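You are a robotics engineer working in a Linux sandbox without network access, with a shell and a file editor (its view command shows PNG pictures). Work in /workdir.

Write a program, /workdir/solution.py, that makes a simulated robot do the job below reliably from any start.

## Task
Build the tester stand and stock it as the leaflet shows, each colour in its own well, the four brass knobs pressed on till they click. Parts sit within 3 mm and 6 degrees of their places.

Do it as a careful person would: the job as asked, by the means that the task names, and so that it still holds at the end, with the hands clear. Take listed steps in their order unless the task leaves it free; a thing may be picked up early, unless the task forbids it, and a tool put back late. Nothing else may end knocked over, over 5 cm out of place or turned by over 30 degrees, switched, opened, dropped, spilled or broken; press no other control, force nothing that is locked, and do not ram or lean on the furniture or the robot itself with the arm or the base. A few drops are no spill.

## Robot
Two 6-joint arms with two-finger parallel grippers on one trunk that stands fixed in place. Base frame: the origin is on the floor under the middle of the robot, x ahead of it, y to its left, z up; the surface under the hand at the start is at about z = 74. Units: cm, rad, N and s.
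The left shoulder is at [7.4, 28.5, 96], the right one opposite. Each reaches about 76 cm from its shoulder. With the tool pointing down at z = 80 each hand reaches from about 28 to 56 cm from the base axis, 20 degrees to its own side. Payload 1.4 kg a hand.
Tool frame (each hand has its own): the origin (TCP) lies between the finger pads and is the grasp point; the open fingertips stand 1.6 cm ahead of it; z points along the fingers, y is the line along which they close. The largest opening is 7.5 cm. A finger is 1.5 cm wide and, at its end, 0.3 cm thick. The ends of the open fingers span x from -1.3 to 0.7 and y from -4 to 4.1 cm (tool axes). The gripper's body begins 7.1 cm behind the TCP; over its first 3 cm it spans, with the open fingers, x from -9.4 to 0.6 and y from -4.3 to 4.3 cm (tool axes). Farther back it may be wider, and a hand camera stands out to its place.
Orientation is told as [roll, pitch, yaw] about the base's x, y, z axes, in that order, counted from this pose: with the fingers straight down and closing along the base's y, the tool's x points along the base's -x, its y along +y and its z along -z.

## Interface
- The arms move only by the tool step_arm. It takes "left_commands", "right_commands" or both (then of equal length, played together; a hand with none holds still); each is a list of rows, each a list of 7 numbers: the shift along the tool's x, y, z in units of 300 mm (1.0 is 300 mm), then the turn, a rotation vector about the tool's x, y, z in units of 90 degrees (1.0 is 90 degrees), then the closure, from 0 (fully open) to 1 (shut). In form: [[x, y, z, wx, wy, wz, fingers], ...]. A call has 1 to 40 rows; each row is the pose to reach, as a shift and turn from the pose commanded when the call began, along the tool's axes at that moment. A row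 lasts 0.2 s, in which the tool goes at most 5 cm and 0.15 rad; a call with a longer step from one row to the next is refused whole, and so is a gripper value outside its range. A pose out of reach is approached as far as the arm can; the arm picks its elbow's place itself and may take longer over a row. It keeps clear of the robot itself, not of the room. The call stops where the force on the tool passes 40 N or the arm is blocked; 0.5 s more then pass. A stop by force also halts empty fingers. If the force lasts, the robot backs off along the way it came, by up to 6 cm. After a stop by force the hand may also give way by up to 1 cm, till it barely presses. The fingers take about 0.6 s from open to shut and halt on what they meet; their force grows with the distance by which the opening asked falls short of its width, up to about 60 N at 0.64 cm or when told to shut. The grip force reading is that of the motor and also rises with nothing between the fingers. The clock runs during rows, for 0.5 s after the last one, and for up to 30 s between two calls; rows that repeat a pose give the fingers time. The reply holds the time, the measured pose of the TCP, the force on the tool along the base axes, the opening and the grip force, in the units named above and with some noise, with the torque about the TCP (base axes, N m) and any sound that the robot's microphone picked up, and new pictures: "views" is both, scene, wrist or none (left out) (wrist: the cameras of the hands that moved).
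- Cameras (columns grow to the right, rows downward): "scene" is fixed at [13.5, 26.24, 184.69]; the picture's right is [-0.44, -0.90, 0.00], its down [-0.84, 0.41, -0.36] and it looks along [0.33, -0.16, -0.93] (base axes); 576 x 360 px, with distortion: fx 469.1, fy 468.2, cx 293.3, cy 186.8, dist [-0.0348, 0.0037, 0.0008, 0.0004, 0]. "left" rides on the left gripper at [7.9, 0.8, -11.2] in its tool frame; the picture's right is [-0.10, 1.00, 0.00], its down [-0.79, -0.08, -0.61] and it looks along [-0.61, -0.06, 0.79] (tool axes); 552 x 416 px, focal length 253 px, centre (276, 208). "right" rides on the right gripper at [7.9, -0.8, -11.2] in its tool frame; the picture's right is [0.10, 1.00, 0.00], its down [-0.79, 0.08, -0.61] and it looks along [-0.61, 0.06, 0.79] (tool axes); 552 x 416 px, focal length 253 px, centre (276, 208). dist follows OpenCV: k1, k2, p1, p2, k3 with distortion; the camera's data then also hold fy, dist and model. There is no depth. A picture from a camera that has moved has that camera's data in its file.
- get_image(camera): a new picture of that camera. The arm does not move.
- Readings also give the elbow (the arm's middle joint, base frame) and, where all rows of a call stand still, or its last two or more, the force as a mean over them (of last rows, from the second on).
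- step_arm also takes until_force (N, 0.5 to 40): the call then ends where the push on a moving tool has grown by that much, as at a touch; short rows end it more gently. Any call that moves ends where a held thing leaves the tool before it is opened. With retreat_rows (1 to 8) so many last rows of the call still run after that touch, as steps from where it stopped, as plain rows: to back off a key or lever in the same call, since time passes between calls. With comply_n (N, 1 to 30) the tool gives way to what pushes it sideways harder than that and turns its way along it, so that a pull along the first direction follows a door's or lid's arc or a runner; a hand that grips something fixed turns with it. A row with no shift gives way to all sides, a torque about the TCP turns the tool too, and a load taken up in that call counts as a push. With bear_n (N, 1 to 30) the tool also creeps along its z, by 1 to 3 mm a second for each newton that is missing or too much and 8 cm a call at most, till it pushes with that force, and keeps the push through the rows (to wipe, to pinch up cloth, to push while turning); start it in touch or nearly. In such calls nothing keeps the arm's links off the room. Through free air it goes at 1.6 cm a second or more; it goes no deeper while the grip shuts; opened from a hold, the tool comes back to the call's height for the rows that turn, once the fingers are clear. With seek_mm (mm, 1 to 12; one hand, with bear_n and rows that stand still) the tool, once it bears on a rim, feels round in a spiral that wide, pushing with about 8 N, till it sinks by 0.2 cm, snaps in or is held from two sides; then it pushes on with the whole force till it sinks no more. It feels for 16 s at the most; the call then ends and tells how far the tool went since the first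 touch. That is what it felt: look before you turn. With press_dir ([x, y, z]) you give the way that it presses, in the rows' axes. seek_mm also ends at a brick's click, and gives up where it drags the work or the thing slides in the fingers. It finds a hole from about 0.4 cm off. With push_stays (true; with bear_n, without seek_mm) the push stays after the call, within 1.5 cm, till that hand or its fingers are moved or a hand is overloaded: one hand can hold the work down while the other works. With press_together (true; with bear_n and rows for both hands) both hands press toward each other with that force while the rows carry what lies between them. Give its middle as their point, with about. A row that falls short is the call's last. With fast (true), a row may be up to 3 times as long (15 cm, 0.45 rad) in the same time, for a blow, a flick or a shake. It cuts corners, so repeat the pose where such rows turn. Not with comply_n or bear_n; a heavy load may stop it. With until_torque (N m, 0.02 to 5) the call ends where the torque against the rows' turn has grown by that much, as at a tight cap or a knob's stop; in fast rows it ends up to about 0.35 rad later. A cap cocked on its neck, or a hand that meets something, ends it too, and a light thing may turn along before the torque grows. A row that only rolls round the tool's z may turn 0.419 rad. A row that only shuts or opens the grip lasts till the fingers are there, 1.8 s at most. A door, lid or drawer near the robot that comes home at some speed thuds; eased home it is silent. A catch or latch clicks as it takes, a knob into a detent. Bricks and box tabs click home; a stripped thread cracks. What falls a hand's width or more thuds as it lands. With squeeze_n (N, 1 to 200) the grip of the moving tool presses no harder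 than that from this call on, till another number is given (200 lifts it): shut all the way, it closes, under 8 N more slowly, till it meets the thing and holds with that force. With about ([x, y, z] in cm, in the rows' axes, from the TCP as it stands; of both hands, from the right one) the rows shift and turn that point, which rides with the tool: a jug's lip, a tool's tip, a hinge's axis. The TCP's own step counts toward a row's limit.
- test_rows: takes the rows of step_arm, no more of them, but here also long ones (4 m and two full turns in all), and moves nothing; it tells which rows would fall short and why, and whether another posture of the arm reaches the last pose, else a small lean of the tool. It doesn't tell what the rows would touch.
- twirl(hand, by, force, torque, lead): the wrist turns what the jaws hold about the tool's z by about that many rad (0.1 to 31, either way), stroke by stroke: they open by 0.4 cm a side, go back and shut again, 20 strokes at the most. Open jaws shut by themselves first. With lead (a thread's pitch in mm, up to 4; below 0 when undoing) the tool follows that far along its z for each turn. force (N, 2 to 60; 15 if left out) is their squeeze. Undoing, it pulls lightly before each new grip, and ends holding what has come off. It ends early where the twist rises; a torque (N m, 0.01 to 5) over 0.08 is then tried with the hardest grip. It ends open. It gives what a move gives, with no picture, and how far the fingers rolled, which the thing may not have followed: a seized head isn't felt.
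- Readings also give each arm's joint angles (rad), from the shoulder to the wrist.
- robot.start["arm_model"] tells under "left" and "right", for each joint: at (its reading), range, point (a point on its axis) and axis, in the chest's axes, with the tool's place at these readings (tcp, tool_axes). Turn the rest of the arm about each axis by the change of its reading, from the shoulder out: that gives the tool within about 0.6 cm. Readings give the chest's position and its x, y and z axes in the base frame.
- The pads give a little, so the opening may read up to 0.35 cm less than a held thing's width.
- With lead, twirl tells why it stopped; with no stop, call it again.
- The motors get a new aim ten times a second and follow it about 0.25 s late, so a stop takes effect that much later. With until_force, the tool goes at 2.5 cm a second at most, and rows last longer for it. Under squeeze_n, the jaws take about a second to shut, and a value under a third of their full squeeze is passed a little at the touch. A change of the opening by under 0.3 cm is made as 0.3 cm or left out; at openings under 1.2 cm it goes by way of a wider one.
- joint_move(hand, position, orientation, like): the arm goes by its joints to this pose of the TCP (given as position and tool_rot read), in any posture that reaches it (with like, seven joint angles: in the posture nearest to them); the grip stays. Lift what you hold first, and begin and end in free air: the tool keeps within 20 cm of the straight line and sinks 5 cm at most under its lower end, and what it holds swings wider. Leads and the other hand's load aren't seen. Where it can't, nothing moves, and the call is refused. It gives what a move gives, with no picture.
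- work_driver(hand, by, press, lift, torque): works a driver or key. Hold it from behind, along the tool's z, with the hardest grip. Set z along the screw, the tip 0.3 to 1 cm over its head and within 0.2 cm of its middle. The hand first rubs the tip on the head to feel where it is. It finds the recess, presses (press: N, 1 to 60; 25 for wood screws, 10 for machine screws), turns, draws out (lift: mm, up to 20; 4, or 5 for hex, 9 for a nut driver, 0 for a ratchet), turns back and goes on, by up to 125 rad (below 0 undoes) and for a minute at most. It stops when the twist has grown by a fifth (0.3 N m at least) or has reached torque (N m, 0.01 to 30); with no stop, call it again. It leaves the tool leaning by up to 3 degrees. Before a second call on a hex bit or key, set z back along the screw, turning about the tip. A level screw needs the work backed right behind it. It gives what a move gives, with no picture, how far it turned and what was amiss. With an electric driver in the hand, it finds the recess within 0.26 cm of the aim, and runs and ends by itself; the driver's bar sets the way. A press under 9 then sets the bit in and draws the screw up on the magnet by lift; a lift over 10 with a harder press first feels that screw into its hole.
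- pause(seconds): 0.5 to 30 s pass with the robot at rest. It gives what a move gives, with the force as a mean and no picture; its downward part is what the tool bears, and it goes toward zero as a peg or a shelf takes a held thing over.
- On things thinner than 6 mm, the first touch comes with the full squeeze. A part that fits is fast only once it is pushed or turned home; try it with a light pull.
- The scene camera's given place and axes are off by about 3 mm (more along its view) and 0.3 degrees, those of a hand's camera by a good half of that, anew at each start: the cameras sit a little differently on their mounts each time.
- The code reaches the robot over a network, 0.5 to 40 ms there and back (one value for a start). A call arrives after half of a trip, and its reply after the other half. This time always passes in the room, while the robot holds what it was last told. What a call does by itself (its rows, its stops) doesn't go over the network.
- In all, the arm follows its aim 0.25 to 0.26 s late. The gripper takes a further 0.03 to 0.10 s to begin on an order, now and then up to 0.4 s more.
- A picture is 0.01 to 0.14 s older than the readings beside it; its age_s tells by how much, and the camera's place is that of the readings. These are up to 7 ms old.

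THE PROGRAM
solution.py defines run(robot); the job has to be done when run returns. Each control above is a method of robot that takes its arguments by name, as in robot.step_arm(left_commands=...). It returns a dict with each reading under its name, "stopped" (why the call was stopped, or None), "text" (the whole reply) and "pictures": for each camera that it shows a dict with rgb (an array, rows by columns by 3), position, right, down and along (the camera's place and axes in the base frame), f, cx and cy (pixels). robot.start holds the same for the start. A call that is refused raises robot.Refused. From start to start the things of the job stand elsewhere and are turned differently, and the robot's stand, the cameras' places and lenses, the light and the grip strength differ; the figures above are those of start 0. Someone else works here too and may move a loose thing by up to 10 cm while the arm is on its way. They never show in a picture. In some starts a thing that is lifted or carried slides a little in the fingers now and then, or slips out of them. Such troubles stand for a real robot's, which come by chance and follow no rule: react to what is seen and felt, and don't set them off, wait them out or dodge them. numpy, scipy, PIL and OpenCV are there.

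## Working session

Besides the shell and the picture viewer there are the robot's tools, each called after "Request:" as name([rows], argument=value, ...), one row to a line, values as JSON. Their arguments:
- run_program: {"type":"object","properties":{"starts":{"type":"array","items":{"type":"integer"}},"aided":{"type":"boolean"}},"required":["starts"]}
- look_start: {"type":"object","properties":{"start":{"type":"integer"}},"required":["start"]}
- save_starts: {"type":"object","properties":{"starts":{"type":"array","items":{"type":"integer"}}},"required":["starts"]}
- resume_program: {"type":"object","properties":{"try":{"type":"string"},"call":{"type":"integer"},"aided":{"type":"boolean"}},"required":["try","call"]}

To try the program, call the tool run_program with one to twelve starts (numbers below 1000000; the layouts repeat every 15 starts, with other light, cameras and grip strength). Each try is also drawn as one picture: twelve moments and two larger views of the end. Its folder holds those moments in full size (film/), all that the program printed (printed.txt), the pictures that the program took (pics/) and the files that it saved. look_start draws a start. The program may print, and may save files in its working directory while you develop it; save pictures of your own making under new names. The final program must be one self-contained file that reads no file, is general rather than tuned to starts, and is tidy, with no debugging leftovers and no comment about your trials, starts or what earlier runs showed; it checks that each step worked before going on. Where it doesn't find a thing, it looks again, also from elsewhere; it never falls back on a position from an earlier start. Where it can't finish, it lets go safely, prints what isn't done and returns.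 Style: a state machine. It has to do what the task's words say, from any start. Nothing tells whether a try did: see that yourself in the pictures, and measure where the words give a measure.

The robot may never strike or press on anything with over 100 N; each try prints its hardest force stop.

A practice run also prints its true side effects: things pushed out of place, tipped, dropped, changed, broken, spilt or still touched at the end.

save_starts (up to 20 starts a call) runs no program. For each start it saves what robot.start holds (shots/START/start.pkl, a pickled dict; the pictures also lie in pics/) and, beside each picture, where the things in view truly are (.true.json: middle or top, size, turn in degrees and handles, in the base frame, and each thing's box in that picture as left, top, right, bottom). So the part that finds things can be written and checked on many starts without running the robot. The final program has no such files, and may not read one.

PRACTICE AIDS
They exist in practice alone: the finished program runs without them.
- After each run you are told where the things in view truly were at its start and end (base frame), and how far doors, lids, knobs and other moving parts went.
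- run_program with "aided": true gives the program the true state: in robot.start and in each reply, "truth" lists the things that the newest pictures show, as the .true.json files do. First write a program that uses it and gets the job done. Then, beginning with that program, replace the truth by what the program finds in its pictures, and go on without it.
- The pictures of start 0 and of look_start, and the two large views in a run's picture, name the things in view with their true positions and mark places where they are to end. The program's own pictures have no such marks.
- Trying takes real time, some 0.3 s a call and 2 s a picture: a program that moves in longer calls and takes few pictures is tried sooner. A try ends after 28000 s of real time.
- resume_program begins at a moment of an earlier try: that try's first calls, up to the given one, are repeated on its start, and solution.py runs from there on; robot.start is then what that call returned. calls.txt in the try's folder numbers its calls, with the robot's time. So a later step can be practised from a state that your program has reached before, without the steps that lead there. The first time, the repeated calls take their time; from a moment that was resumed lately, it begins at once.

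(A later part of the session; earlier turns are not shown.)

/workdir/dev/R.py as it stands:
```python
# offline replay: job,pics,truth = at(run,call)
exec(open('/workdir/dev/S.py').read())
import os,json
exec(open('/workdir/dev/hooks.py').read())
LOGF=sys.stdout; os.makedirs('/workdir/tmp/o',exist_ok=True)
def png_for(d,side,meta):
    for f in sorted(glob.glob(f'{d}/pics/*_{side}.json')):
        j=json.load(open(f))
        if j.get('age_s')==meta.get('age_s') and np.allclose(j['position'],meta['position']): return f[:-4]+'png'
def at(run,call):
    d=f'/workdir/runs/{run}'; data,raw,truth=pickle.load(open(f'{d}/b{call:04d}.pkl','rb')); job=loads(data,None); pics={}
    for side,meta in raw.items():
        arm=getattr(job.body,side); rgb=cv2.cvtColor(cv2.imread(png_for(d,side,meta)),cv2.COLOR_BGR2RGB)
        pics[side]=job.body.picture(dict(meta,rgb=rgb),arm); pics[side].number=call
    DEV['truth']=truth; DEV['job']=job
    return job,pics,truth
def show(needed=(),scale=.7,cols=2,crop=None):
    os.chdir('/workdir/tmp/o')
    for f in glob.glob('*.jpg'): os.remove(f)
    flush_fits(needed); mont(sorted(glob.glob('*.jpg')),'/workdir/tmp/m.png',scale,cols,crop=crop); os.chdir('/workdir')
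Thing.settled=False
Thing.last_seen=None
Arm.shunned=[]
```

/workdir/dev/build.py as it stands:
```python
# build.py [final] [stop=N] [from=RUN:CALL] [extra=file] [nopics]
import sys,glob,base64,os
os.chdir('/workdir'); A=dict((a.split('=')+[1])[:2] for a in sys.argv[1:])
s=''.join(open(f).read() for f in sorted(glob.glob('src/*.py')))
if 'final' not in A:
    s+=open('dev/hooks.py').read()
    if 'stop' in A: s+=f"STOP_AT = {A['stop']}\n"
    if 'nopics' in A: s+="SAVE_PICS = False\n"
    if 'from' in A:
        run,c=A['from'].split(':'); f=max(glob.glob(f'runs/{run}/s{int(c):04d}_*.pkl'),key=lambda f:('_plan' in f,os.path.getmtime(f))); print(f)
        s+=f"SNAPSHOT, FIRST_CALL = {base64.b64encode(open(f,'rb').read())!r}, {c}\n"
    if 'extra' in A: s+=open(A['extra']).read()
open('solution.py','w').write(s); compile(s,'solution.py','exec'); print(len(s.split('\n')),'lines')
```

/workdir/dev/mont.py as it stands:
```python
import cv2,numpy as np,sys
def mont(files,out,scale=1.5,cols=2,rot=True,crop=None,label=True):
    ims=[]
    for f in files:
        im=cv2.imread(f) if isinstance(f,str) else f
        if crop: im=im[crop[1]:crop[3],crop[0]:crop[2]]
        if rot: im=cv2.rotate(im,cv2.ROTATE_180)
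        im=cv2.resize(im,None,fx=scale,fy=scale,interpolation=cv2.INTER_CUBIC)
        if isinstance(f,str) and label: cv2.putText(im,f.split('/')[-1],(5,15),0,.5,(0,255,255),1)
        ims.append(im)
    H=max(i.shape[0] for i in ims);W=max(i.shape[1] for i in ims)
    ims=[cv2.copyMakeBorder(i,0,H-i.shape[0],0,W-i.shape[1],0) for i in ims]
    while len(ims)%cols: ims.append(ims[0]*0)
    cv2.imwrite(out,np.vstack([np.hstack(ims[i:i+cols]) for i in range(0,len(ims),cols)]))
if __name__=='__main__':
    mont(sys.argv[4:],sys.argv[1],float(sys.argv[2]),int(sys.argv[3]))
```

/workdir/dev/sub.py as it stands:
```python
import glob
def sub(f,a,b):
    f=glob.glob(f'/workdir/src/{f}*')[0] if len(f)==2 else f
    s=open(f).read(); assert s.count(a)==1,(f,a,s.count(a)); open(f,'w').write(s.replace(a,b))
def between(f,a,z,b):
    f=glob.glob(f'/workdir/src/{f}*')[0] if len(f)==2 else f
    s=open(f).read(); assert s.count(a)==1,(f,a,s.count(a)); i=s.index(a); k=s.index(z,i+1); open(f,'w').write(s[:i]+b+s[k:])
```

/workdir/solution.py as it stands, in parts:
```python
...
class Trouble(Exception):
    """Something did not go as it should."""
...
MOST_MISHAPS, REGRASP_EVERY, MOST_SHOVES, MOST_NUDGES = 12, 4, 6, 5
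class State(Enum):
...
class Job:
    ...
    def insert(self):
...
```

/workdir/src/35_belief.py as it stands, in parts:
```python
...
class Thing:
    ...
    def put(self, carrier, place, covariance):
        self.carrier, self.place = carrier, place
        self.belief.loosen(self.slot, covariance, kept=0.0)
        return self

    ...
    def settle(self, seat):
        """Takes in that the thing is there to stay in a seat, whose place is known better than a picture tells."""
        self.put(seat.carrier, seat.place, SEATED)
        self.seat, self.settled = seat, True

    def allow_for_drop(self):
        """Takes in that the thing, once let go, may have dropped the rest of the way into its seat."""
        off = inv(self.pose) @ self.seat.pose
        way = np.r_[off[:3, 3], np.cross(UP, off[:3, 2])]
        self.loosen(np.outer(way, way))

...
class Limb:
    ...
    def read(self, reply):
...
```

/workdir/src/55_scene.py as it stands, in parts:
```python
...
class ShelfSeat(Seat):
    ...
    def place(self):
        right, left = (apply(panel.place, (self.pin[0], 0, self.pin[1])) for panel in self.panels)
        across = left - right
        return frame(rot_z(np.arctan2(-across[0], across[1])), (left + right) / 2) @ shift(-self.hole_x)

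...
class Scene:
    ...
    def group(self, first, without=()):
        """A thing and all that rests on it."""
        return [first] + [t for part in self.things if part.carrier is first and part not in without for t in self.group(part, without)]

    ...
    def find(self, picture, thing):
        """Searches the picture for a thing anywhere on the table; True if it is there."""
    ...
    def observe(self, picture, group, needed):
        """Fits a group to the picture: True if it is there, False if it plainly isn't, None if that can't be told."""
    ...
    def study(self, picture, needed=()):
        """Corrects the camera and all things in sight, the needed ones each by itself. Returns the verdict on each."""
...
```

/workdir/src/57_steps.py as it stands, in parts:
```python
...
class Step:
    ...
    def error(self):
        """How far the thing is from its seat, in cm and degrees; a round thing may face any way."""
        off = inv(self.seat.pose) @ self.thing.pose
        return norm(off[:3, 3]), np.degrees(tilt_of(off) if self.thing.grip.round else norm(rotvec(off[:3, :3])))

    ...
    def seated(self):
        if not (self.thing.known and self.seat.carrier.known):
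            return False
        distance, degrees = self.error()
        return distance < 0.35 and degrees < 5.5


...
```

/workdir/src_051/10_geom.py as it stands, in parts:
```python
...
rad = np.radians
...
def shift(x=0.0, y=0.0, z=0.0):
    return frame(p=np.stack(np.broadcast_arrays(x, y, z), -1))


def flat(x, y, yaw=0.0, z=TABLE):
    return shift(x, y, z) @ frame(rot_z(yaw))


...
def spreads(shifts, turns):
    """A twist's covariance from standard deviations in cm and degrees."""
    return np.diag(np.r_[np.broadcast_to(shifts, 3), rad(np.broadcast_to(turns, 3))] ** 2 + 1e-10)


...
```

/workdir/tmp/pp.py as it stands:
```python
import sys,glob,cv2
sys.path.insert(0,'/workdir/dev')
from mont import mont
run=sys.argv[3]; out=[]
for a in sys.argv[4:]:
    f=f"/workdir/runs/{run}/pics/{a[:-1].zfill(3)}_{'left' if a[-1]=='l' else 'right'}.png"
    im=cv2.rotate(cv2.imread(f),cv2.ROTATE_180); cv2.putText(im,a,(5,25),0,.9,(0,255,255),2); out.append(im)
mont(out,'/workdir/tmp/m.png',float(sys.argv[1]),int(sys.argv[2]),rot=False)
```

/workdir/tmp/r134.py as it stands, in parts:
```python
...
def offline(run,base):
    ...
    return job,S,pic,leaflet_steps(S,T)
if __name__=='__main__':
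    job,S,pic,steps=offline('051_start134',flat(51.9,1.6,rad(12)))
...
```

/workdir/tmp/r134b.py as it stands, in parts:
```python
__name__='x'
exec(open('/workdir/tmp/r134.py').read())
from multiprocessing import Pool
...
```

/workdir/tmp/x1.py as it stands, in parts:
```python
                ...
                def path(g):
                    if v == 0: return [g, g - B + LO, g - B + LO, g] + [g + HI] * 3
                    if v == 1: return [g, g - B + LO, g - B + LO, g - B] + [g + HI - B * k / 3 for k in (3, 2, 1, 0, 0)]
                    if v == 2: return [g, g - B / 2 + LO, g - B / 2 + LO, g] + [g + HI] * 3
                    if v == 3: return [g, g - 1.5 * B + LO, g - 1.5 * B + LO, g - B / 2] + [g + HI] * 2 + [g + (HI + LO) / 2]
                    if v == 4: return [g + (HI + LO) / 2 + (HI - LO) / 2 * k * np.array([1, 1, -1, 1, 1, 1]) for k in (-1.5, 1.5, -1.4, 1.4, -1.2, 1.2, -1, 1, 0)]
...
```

```bash
cd /workdir && cat src/55_scene.py src/57_steps.py
```

```text
# ---------------------------------------------------------------- the things on the table

INKS = {"green": (0.25, 0.43, 0.25), "orange": (0.7, 0.42, 0.25), "blue": (0.19, 0.27, 0.52),
        "pink": (0.72, 0.46, 0.55), "purple": (0.29, 0.2, 0.4), "red": (0.52, 0.19, 0.19)}
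LEANING = spreads((0.05, 0.15, 0.1), (0.5, 3.5, 0.3))


def sliding(pose, distance, degrees):
    """The spread of a thing that slides and turns on the table."""
    to_own = adjoint(frame(pose[:3, :3].T))
    return to_own @ spreads((distance, distance, 0), (0, 0, degrees)) @ to_own.T


def on_table(pose):
    return flat(*pose[:2, 3], yaw_of(pose))


class Seat:
    """A place on a carrier (None for the table), and how deep a thing goes into it."""

    way_in = np.zeros(3)

    def __init__(self, carrier, place, depth=0.0):
        self.carrier, self.place, self.depth = carrier, place, depth

    @property
    def pose(self):
        return self.place if self.carrier is None else self.carrier.pose @ self.place

    @property
    def guides(self):
        """The things that have to be seen to know where the seat is."""
        return [self.carrier] if self.carrier else []

    def may_catch(self, thing):
        """Whether the thing, were it let go where it is, might drop into this seat."""
        x, y, z = apply(inv(self.pose), thing.pose[:3, 3])
        return self.carrier is not None and np.hypot(x, y) < 1.5 and z < self.depth + 2.5


class ShelfSeat(Seat):
    """A pair of pins, wherever the panels stand in their slots. The shelf comes in from the front, clear of the step behind."""

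    way_in = np.array([-1.3, 0, 0])

    def __init__(self, base, panels, pin, hole_x):
        self.carrier, self.panels, self.pin, self.hole_x, self.depth = base, panels, pin, hole_x, PIN

    @property
    def place(self):
        right, left = (apply(panel.place, (self.pin[0], 0, self.pin[1])) for panel in self.panels)
        across = left - right
        return frame(rot_z(np.arctan2(-across[0], across[1])), (left + right) / 2) @ shift(-self.hole_x)

    @property
    def guides(self):
        return self.panels


class Scene:
    def __init__(self, belief):
        self.belief, self.things = belief, []
        self.base = self.add("base", BASE, BASE_GRIP)
        self.rack = self.add("rack", RACK, RACK_GRIP)
        self.panels = [self.add("side panel", PANEL, PANEL_GRIP, Seat(self.rack, shift(0, y, 0.6), 1.4)) for y in POCKET_YS]
        self.board = self.add("name board", BOARD, BOARD_GRIP, Seat(self.rack, shift(-1.5, 4.2, 0.4), 1.6))
        self.upper = self.add("slotted shelf", SLOTTED_SHELF, SLOTTED_GRIP)
        self.lower = self.add("plain shelf", PLAIN_SHELF, PLAIN_GRIP)
        self.tray = self.add("tray", TRAY)
        self.knobs = [self.add("knob", KNOB, KNOB_GRIP, Seat(self.tray, shift(-2.2, y, TRAY_TOP), 0.6)) for y in TRAY_YS]
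        self.holders = [self.add("blotter holder", HOLDER, HOLDER_GRIP, Seat(self.tray, shift(2.2, y, 0.6), PEG)) for y in TRAY_YS]
        self.easel = self.add("easel", EASEL)
        self.leaflet = self.add("leaflet", LEAFLET).put(self.easel, shift(z=0.55) @ frame(rot_y(rad(30))), spreads(0, 0))
        self.testers = {colour: self.add(f"{colour} tester", tester_bottle(colour), TESTER_GRIP) for colour in INKS}
        self.jar = self.add("jar", JAR, JAR_GRIP)
        self.structure = [*self.panels, self.lower, self.upper]

    def add(self, name, shape, grip=None, seat=None):
        thing = Thing(self.belief, name, shape, grip)
        self.things.append(thing)
        if seat:
            thing.put(seat.carrier, seat.place, SEATED).seat = seat
        return thing

    def group(self, first, without=()):
        """A thing and all that rests on it."""
        return [first] + [t for part in self.things if part.carrier is first and part not in without for t in self.group(part, without)]

    def known(self, without=()):
        return [t for t in self.things if t.known and t not in without]

    def roots(self):
        return [t for t in self.things if t.carrier is None]

    def missing(self):
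        return [t for t in self.roots() if not t.known]

    def room_around(self, thing, poses):
        """The gap between the thing, were it at each of the poses, and all that doesn't rest on it."""
        low, high = thing.shape.low, thing.shape.high
        xs, ys = (np.linspace(a, b, int((b - a) / 2) + 3) for a, b in zip(low[:2], high[:2]))
        points = apply(poses, lattice(xs, ys, np.arange(0, high[2], 1.5) + 0.7))
        return clearance(points, np.zeros(points.shape[1]), self.known(without=self.group(thing)))

    def free_spots(self, thing, side, posture=np.eye(4)):
        """Poses for a thing on one side of the table, with room all round."""
        turns = range(-180, 180, 30) if thing.grip.round else (-30, -15, 0, 15, 30)
        poses = flat(*grid(range(30, 58, 3), MIRROR[side] * np.arange(5, 45, 3), rad(turns))) @ posture
        return poses[self.room_around(thing, poses) > 2.9]

    def sightings(self, picture, thing):
        """Places where the picture may show the thing, each with its slack. One seen before may have fallen over, or onto the base."""
        def all_over(step, yaws):
            places = flat(*grid(np.arange(21, 68 if small else 80, step), np.arange(-62, 58, step), rad(yaws)))
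            if dropped and self.base.known:
                places[:, 2, 3] += BASE_TOP * (BASE.distance(apply(inv(self.base.pose), places[:, :3, 3] + UP)) < 0)
            return places

        small, dropped = thing.shape.high[:2].max() < 3, thing.may_fall and thing.last_seen is not None
        searches = [(all_over(0.5, 0), 0.3, 3) if small else (all_over(1, range(-48, 49, 6)), 0.6, 3)]
        if dropped:
            searches.append((all_over(1, range(0, 360, 15)) @ thing.shape.lying, 0.5, 6))
        return [(place, sliding(place, cm, degrees))
                for places, cm, degrees in searches for place in likely_places(picture, self.group(thing), places)]

    def find(self, picture, thing):
        """Searches the picture for a thing anywhere on the table; True if it is there."""
        before = thing.place
        thing.put(None, flat(0, 0), spreads(0, 0))
        best, best_merit = None, 0
        for place, slack in self.sightings(picture, thing):
            thing.place = place
            if self.room_around(thing, place[None])[0] < -0.65:
                continue
            fit = Fit(picture, self.group(thing), self.known(), slack).run()
            unmistakable = fit.count > 200 and fit.share > 0.93
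            tint = max(fit.tint() or 0, 0.4 * unmistakable)
            if thing.fallen:  # Its colours show less truly, so its edges have to be the plainer.
                tint = 0.45 * (tint > 0.18 and fit.share > 0.74 and fit.count > 75)
            merit = (fit.share + tint - thing.shape.crisp - 0.45) * fit.count
            if fit.count > 0.2 * len(fit.edges) + 30 and fit.share > thing.shape.crisp and tint > 0.35 and merit > best_merit:
                best, best_merit = (place, fit), merit
        if best is None:
            thing.place = before
            if thing.known:
                thing.loosen(sliding(before, 0.5, 2))
            return False
        thing.place = best[0]
        best[1].accept(sliding(thing.place, 4, 15))
        thing.seat, thing.last_seen = None, thing.pose
        return True

    def slacks(self, thing):
        """How far the thing may have gone unnoticed: as a rule, and after each kind of mishap."""
        if thing.carrier is None:
            return sliding(thing.pose, 0.02, 0.08), sliding(thing.pose, 0.6, 3)
        if isinstance(thing.carrier, Thing):
            return spreads(0.005, 0.02), LEANING if thing is self.board else spreads(0.05, 1.0) if thing.settled else spreads(0.25, 2.5)
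        return thing.slip(0.02, 0.2), spreads((0.04, 0.04, 0.6), 0.5), thing.slip(0.08, 5)

    def observe(self, picture, group, needed):
        """Fits a group to the picture: True if it is there, False if it plainly isn't, None if that can't be told."""
        crisp = group[0].shape.crisp
        usual, *mishaps = (Fit(picture, group, self.known(), slack) for slack in self.slacks(group[0]))
        if usual.count < (min(20, len(group[0].shape.edges) / 4) if needed else 40):
            return None
        best = usual.run()
        doubt = 0.85 if isinstance(group[0].carrier, Limb) else crisp - (0.07 if needed else 0.2)
        if usual.surprise > 4.5 or usual.share < doubt:
            mishap = max((fit.run() for fit in mishaps), key=lambda fit: fit.share - 0.02 * fit.surprise)
            if usual.surprise > 4.5 or mishap.share > max(usual.share + 0.12 + 3 / max(usual.count, 1), crisp - 0.07):
                best = mishap
        if best.surprise < 4.5 and best.share > crisp - (0.18 if needed and best is usual and not group[0].may_fall else 0.07):
            best.accept()
            return True
        return False if best.share < crisp - 0.25 or (best.tint() or 1) < 0.15 else None

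    def follow_slide(self, picture, thing):
        """Wells and pockets repeat, so a long thing partly matches after a slide along its length. True if it is found to have slid."""
        def fit_at(place):
            thing.place = place
            return Fit(picture, self.group(thing), self.known(), sliding(place, 0.3, 1)).run()

        before = thing.place
        here = fit_at(before)
        if here.count < 80:
            return False
        places = on_table(before @ twist(here.x)) @ shift(y=np.r_[-11:-1.9:0.25, 2:11.1:0.25])
        there = fit_at(places[picture.edge_scores(inv(picture.camera.pose) @ places, here.edges)[0].argmax()])
        enough = max(here.share + 0.03 + 2 / here.count, thing.shape.crisp - 0.07)
        if there.share > enough and there.share * there.count > here.share * here.count + 8:
            there.accept(sliding(thing.place, 4, 15))
            return True
        thing.place = before
        return False

    def study(self, picture, needed=()):
        """Corrects the camera and all things in sight, the needed ones each by itself. Returns the verdict on each."""
        roots = [t for t in self.roots() if t.known]
        parts = [t for t in needed if t.carrier is not None]
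        repetitive = {t.root for t in needed} & {self.lower, self.upper, self.rack, self.tray} & set(roots)
        verdicts = {}
        for thing in roots + parts:
            verdicts[thing] = self.observe(picture, self.group(thing, parts), thing in needed)
            if verdicts[thing] is False and thing.carrier is None:
                verdicts[thing] = self.find(picture, thing)
            if thing in repetitive and self.follow_slide(picture, thing):
                verdicts[thing] = True
        return verdicts

    def read_plan(self, picture):
        """The testers in the order of the leaflet's plan, or None unless its colours are plain to see."""
        fit = Fit(picture, [self.leaflet], self.known(), spreads(0.1, 0.3)).run()
        dots = np.array([*PLAN_DOTS, BLANK_PAPER])
        pixels = picture.pixels(apply(fit.relative, dots[:, None] + lattice(0, (-0.08, 0, 0.08), (-0.08, 0, 0.08))))
        if not picture.shows(pixels).all() or not fit.unhidden(dots, fit.solids).all():
            return None
        colours = picture.colour[picture.index(pixels)].mean(1)
        misses = norm(chroma(colours[:-1] / colours[-1])[:, None] - chroma(np.array(list(INKS.values()))), axis=2)
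        rows, order = linear_sum_assignment(misses ** 2)
        return [self.testers[list(INKS)[i]] for i in order] if misses[rows, order].max() < 0.13 else None


# ---------------------------------------------------------------- the steps, and making them possible

LIFT, EASY_ENOUGH, SHOVE_COST = 1.0, 3.0, 2.0
MAY_STAY_CM, MAY_STAY_TURN = 4.2, rad(26)


class Step:
    """Putting one thing into its seat. With a stopover it may change hands there; an interim step only parks it."""

    def __init__(self, thing, seat, stopover=None, clicks=False, interim=False):
        self.thing, self.seat, self.stopover, self.clicks, self.interim = thing, seat, stopover, clicks, interim

    @property
    def sites(self):
        depth = self.thing.seat.depth if self.thing.seat else 0.0
        return [(self.thing.pose, depth + LIFT), (self.seat.pose, self.seat.depth + LIFT)]

    def error(self):
        """How far the thing is from its seat, in cm and degrees; a round thing may face any way."""
        off = inv(self.seat.pose) @ self.thing.pose
        return norm(off[:3, 3]), np.degrees(tilt_of(off) if self.thing.grip.round else norm(rotvec(off[:3, :3])))

    @property
    def done(self):
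        return self.thing.settled and self.thing.seat is self.seat

    def seated(self):
        if not (self.thing.known and self.seat.carrier.known):
            return False
        distance, degrees = self.error()
        return distance < 0.35 and degrees < 5.5


def leaflet_steps(scene, testers):
    base, (right, left) = scene.base, scene.panels
    left_slot, right_slot = (Seat(base, shift(SLOT_X, y, BASE_TOP - PANEL_DEPTH), PANEL_DEPTH) for y in SIDE_YS)
    pins = [Seat(panel, shift(x, 0, z + SHELF_TOP), PIN - SHELF_TOP) for x, z in PINS[::-1] for panel in (left, right)]
    wells = [Seat(shelf, shift(x, y, SHELF_TOP - WELL_DEPTH), WELL_DEPTH)
             for shelf, x in ((scene.upper, UPPER_WELL_X), (scene.lower, 0)) for y in WELL_YS]
    holes = [Seat(base, shift(FRONT_ROW_X, y, BASE_TOP - PEG), PEG) for y in HOLDER_YS]
    return [Step(right, right_slot, stopover=left_slot), Step(left, left_slot),
            Step(scene.lower, ShelfSeat(base, scene.panels, PINS[0], 0)),
            Step(scene.upper, ShelfSeat(base, scene.panels, PINS[1], UPPER_HOLE_X)),
            *(Step(knob, pin, clicks=True) for knob, pin in zip(scene.knobs, pins)),
            Step(scene.board, Seat(scene.upper, shift(BOARD_SLOT_X, 0, SHELF_TOP - BOARD_DEPTH), BOARD_DEPTH)),
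            *map(Step, testers, wells), *map(Step, scene.holders, holes),
            Step(scene.jar, Seat(base, shift(FRONT_ROW_X, JAR_Y, BASE_TOP - JAR_DEPTH), JAR_DEPTH))]


def grasp_for(arms, scene, step):
    return best_grasp(arms, step.thing, [(*site, scene.known(without=[step.thing])) for site in step.sites])


def righting_grasp(arms, scene, thing):
    """A grasp of a fallen thing near its top that lets it be stood up; failing that, any grasp, near the top if may be."""
    site, grips = (shift(z=-0.55) @ thing.pose, LIFT, scene.known(without=[thing])), thing.grip.fallen
    best = min((Grasp(arm, thing, grips[0], [site, (flat(*arm.middle[:2]), LIFT, [])]) for arm in arms), key=lambda grasp: grasp.cost)
    for choice in (grips[:1], grips):
        if best.cost >= 8:
            best = best_grasp(arms, thing, [site], choice)
    return best


def resting_place(arm, scene, origin):
    """The handiest seat for the load, where it came from or on a free spot, and the cost of working there.

    A fallen thing that can't be stood up in this grasp is laid down again where a better grasp has room.
    """
    thing, grip, things, fallen = arm.load, arm.load.grip, scene.known(without=[arm.load]), on_its_side(origin.pose)
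    postures = [np.eye(4)] * grip.stands + [thing.shape.lying] * int(fallen)
    seats = [origin] + [Seat(None, pose) for posture in postures for pose in scene.free_spots(thing, arm.side, posture)]
    poses = np.array([seat.pose for seat in seats])
    costs = awkwardness(arm, poses @ inv(thing.place), origin.depth + LIFT, arm.grip, things)
    extra = norm((poses - thing.pose)[:, :2, 3], axis=1) / 10 + [5 * bool(seat.depth) for seat in seats]
    if fallen:
        better = grip.fallen[0].poses[grip.fallen[0].costs.argmin()]
        extra += np.where(on_its_side(poses), 4 + awkwardness(arm, poses @ better, LIFT, grip, things), 0)
    best = np.argmin(costs + extra)
    return seats[best], costs[best]


def astray(thing, poses, share=1.0):
    """Whether the thing would be too far from where it was found to be left there."""
    off = inv(thing.home) @ poses
    return (norm(off[..., :2, 3], axis=-1) > share * MAY_STAY_CM) | (np.abs(yaw_of(off)) > share * MAY_STAY_TURN)


def slide(start, end, shares):
    """Poses on the table between two others."""
    shares = np.asarray(shares)[..., None]
    turn = wrap(yaw_of(end) - yaw_of(start))
    return frame(rot_z(yaw_of(start) + shares[..., 0] * turn), start[..., :3, 3] * (1 - shares) + end[..., :3, 3] * shares)


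class Shove:
    """Sliding something over the table to a new pose."""

    def __init__(self, arms, scene, thing, pose):
        self.thing, self.pose = thing, pose
        sites = [(thing.pose, 0.4, scene.known(without=[thing])), (pose, 0.4, scene.known(without=scene.group(thing)))]
        self.grasp = best_grasp(arms, thing, sites)


def crowding(scene, poses):
    """A cost for the base at each pose: the finished stand would be in the way of a hand that has yet to pull the rack."""
    rack = scene.rack
    if len(scene.group(rack)) == 1 and not astray(rack, rack.pose):
        return np.zeros(len(poses))
    hold = rack.pose @ tool_pose((-2, np.mean(POCKET_YS), RACK_TOP), 0, rad(42))
    pulls = (0, 0 if rack.shoved else -3)
    centres = apply(inv(poses), np.vstack([apply(shift(x) @ hold, BODY_SPHERES[:, :3]) for x in pulls]))
    gaps = STAND.distance(centres.reshape(-1, 3)).reshape(len(poses), len(pulls), -1) - BODY_SPHERES[:, 3]
    return 3 * np.clip(1 - gaps.min((1, 2)) / 2.0, 0, 2)


def shove_choices(arms, scene, thing):
    """Poses to which a thing on the table might be slid, the present one first, and the cost of each."""
    if thing.grip is None or thing.grip.round:
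        return thing.pose[None], np.zeros(1)
    dx, dy, turn = grid((0, 2, -2, -3.8, -6.5, -10), (0, -1.5, 1.5, -3.5, 3.5, 6.5), (0, -6, 6, -14, 14, -24, 24, -38, 38))
    poses = flat(thing.pose[0, 3] + dx, thing.pose[1, 3] + dy, yaw_of(thing.pose) + rad(turn))
    room = np.minimum(*(scene.room_around(thing, slide(thing.pose, poses, np.full(len(poses), share))) for share in (0.5, 1)))
    costs = SHOVE_COST + np.hypot(dx, dy) / 8 + np.abs(turn) / (20 if thing is scene.base else 50)
    if thing in (scene.base, scene.rack):
        costs += (4 if thing is scene.base else 1.5) * SHOVE_COST * astray(thing, poses)
    if thing is scene.base:
        costs += crowding(scene, poses)
    holds, others = thing.grip.poses, scene.known(without=[thing])
    costs += np.min([awkwardness(arm, thing.pose @ holds, 0.4, thing.grip, others)
                     + awkwardness(arm, poses[:, None] @ holds, 0.4, thing.grip) for arm in arms], (0, 2))
    costs[0] = 0
    free = (room >= min(1.5, room[0])) & np.isfinite(costs)
    return poses[free], costs[free]


def helpful_shove(arms, scene, step, present_cost):
    """A shove of the part, of what it stands in or of the base that makes the step worth the while; or None."""
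    def cost_with(places):
        before = [root.place for root in roots]
        for root, place in zip(roots, places):
            root.place = place
        cost = grasp_for(arms, scene, step).cost
        for root, place in zip(roots, before):
            root.place = place
        return cost

    grip, ends = step.thing.grip, (step.thing.root, step.seat.carrier.root)
    roots = list(dict.fromkeys(ends))
    choices = [shove_choices(arms, scene, root) for root in roots]
    holds = grip.spins[::4, None] @ grip.poses
    tables = [[price[:, None] + sum(awkwardness(arm, (poses @ inv(root.pose) @ pose)[:, None, None] @ holds, lift, grip).min(1)
                                    for end, (pose, lift) in zip(ends, step.sites) if end is root)
               for root, (poses, price) in zip(roots, choices)] for arm in arms]
    for _ in range(60):
        totals = np.array([grip.costs + sum(table.min(0) for table in own) for own in tables])
        arm, hold = np.unravel_index(totals.argmin(), totals.shape)
        picks = [table[:, hold].argmin() for table in tables[arm]]
        if not totals[arm, hold] < present_cost:
            break
        if not any(picks):
            tables[arm][0][0, hold] = np.inf
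            continue
        which = np.flatnonzero(picks)[0]
        shove = Shove(arms, scene, roots[which], choices[which][0][picks[which]])
        picked = [poses[pick] for (poses, _), pick in zip(choices, picks)]
        if shove.grasp.cost < 6 and cost_with(picked) < min(present_cost - SHOVE_COST, 8):
            return shove
        for own in tables:
            own[which][picks[which]] = np.inf
    return None


def clearing_shove(arms, scene):
    """A shove of the base that makes room for a hand at the rack; or None."""
    poses, costs = shove_choices(arms, scene, scene.base)
    crowded = crowding(scene, poses)
    for i in sorted(np.flatnonzero(crowded < crowded[0] - 1), key=costs.__getitem__)[:20]:
        shove = Shove(arms, scene, scene.base, poses[i])
        if shove.grasp.cost < 6:
            return shove
    return None


def shove_back(arms, scene, thing):
    """The easiest shove that takes a thing back near to where it was found; or None."""
    shoves = [Shove(arms, scene, thing, pose) for pose in slide(thing.pose, thing.home, np.linspace(0.2, 1, 9))
              if not astray(thing, pose, 0.8) and scene.room_around(thing, pose[None])[0] > 0.3]
    return min((shove for shove in shoves if np.isfinite(shove.grasp.cost)), key=lambda shove: shove.grasp.cost, default=None)
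```

```bash
cd /workdir && python3 dev/build.py >/dev/null; cat > tmp/r123.py <<'E'
exec(open('/workdir/tmp/r134.py').read().split("if __name__")[0])
for k in range(4):
  for n in (653,657,659):
    job,S,pic,steps=offline('051_start123',flat(48.3,-7.5,rad(6)))
    for st in steps[:15]: st.thing.settle(st.seat)
    p=pic(n,'right'); ok=S.observe(p,S.group(S.base),True) or S.find(p,S.base)
    st=steps[15+k]; t=st.thing
    t.put(S.base,st.seat.place@shift(0.15,0.1,st.seat.depth+0.5),spreads(0.1,1.0)); t.seat=st.seat; t.allow_for_drop(); t.allow_for_drop()
    v=S.study(p,[t])
    print(k,n,ok,v.get(t),np.round(st.error(),2),st.seated())
E
timeout 170 python3 tmp/r123.py; python3 tmp/pp.py 0.8 3 051_start123 653r 657r 659r; python3 dev/build.py final
```

```text
     error blotter holder [-0.2 -0.2 -2.3  0.1 -0.2 -0. ] [0.23 0.23]
     error blotter holder [-0.2 -0.2 -2.3  0.1 -0.2 -0. ] [0.23 0.23]
0 653 False True [0.23 0.23] True
     error blotter holder [ 0.  -0.   0.2  0.  -0.1  0.1] [0.02 0.1 ]
     error blotter holder [ 0.  -0.   0.2  0.  -0.1  0.1] [0.02 0.1 ]
0 657 True True [0.02 0.1 ] True
     error blotter holder [ 1.5  1.  17.   0.   0.   0. ] [1.71 0.  ]
     error blotter holder [ 1.5  1.  17.   0.   0.   0. ] [1.71 0.  ]
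0 659 True False [1.71 0.  ] False
     error blotter holder [ 1.5 -2.  11.3  3.3 -0.5 -0. ] [1.16 3.37]
     error blotter holder [ 1.5 -2.  11.3  3.3 -0.5 -0. ] [1.16 3.37]
1 653 False True [1.16 3.37] False
     error blotter holder [ 1.5  1.  17.   0.   0.   0. ] [1.71 0.  ]
     error blotter holder [ 1.5  1.  17.   0.   0.   0. ] [1.71 0.  ]
1 657 True False [1.71 0.  ] False
     error blotter holder [ 1.5  1.  17.   0.   0.   0. ] [1.71 0.  ]
     error blotter holder [ 1.5  1.  17.   0.   0.   0. ] [1.71 0.  ]
1 659 True False [1.71 0.  ] False
     error blotter holder [ 1.5  1.  17.   0.   0.   0. ] [1.71 0.  ]
     error blotter holder [ 1.5  1.  17.   0.   0.   0. ] [1.71 0.  ]
2 653 False False [1.71 0.  ] False
     error blotter holder [ 8.6  4.4 87.5  0.2  0.1 -0. ] [8.81 0.25]
     error blotter holder [ 8.6  4.4 87.5  0.2  0.1 -0. ] [8.81 0.25]
2 657 True True [8.81 0.25] False
     error blotter holder [ 1.5  1.  17.   0.   0.   0. ] [1.71 0.  ]
     error blotter holder [ 1.5  1.  17.   0.   0.   0. ] [1.71 0.  ]
2 659 True False [1.71 0.  ] False
     error blotter holder [ 1.5  1.  17.   0.   0.   0. ] [1.71 0.  ]
     error blotter holder [ 1.5  1.  17.   0.   0.   0. ] [1.71 0.  ]
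3 653 False False [1.71 0.  ] False
     error blotter holder [ 1.5  1.  17.   0.   0.   0. ] [1.71 0.  ]
     error blotter holder [ 1.5  1.  17.   0.   0.   0. ] [1.71 0.  ]
3 657 True None [1.71 0.  ] False
     error blotter holder [ 1.5  1.  17.   0.   0.   0. ] [1.71 0.  ]
     error blotter holder [ 1.5  1.  17.   0.   0.   0. ] [1.71 0.  ]
3 659 True False [1.71 0.  ] False
2322 lines
```

View /workdir/tmp/m.png

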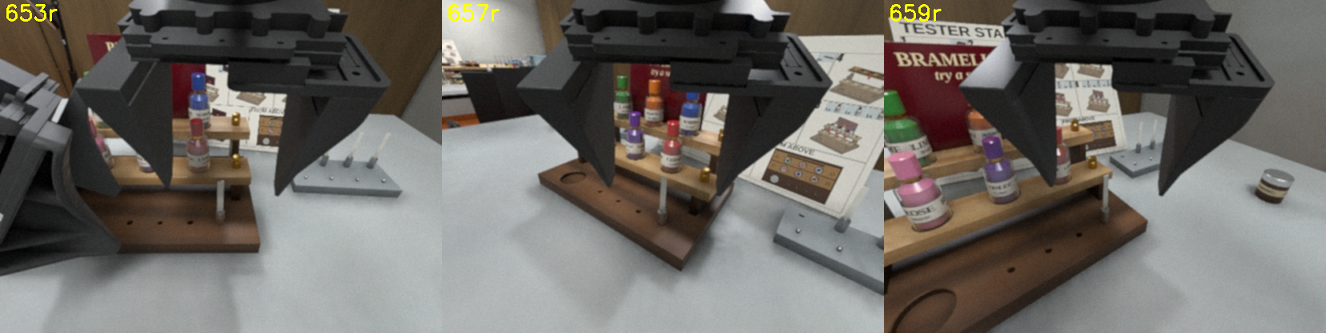

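```bash
cd /workdir && python3 - <<'E'
import sys; sys.path.insert(0,'dev')
from sub import sub
sub('90','''                return State.PLAN if self.asked else State.CALIBRATE
        raise Trouble("can't find''','''                return State.PLAN if self.asked else State.CALIBRATE
        self.mishaps += SURVEY_WEIGHT - 1
        raise Trouble("can't find''')
sub('90','''MOST_MISHAPS, REGRASP_EVERY, MOST_SHOVES, MOST_NUDGES = 12, 4, 6, 5
''','''MOST_MISHAPS, REGRASP_EVERY, MOST_SHOVES, MOST_NUDGES = 12, 4, 6, 5
SURVEY_WEIGHT = 3  # A whole survey in vain counts as so many mishaps.
''')
E
python3 dev/build.py final && python3 -c "import solution" && grep -n "SURVEY_WEIGHT" solution.py && grep -cE "DEV|snapshot|pickle|open\(" solution.py; rm -rf src_053; cp -r src src_053
```

```text
2324 lines
1810:SURVEY_WEIGHT = 3  # A whole survey in vain counts as so many mishaps.
2051:        self.mishaps += SURVEY_WEIGHT - 1
0
```

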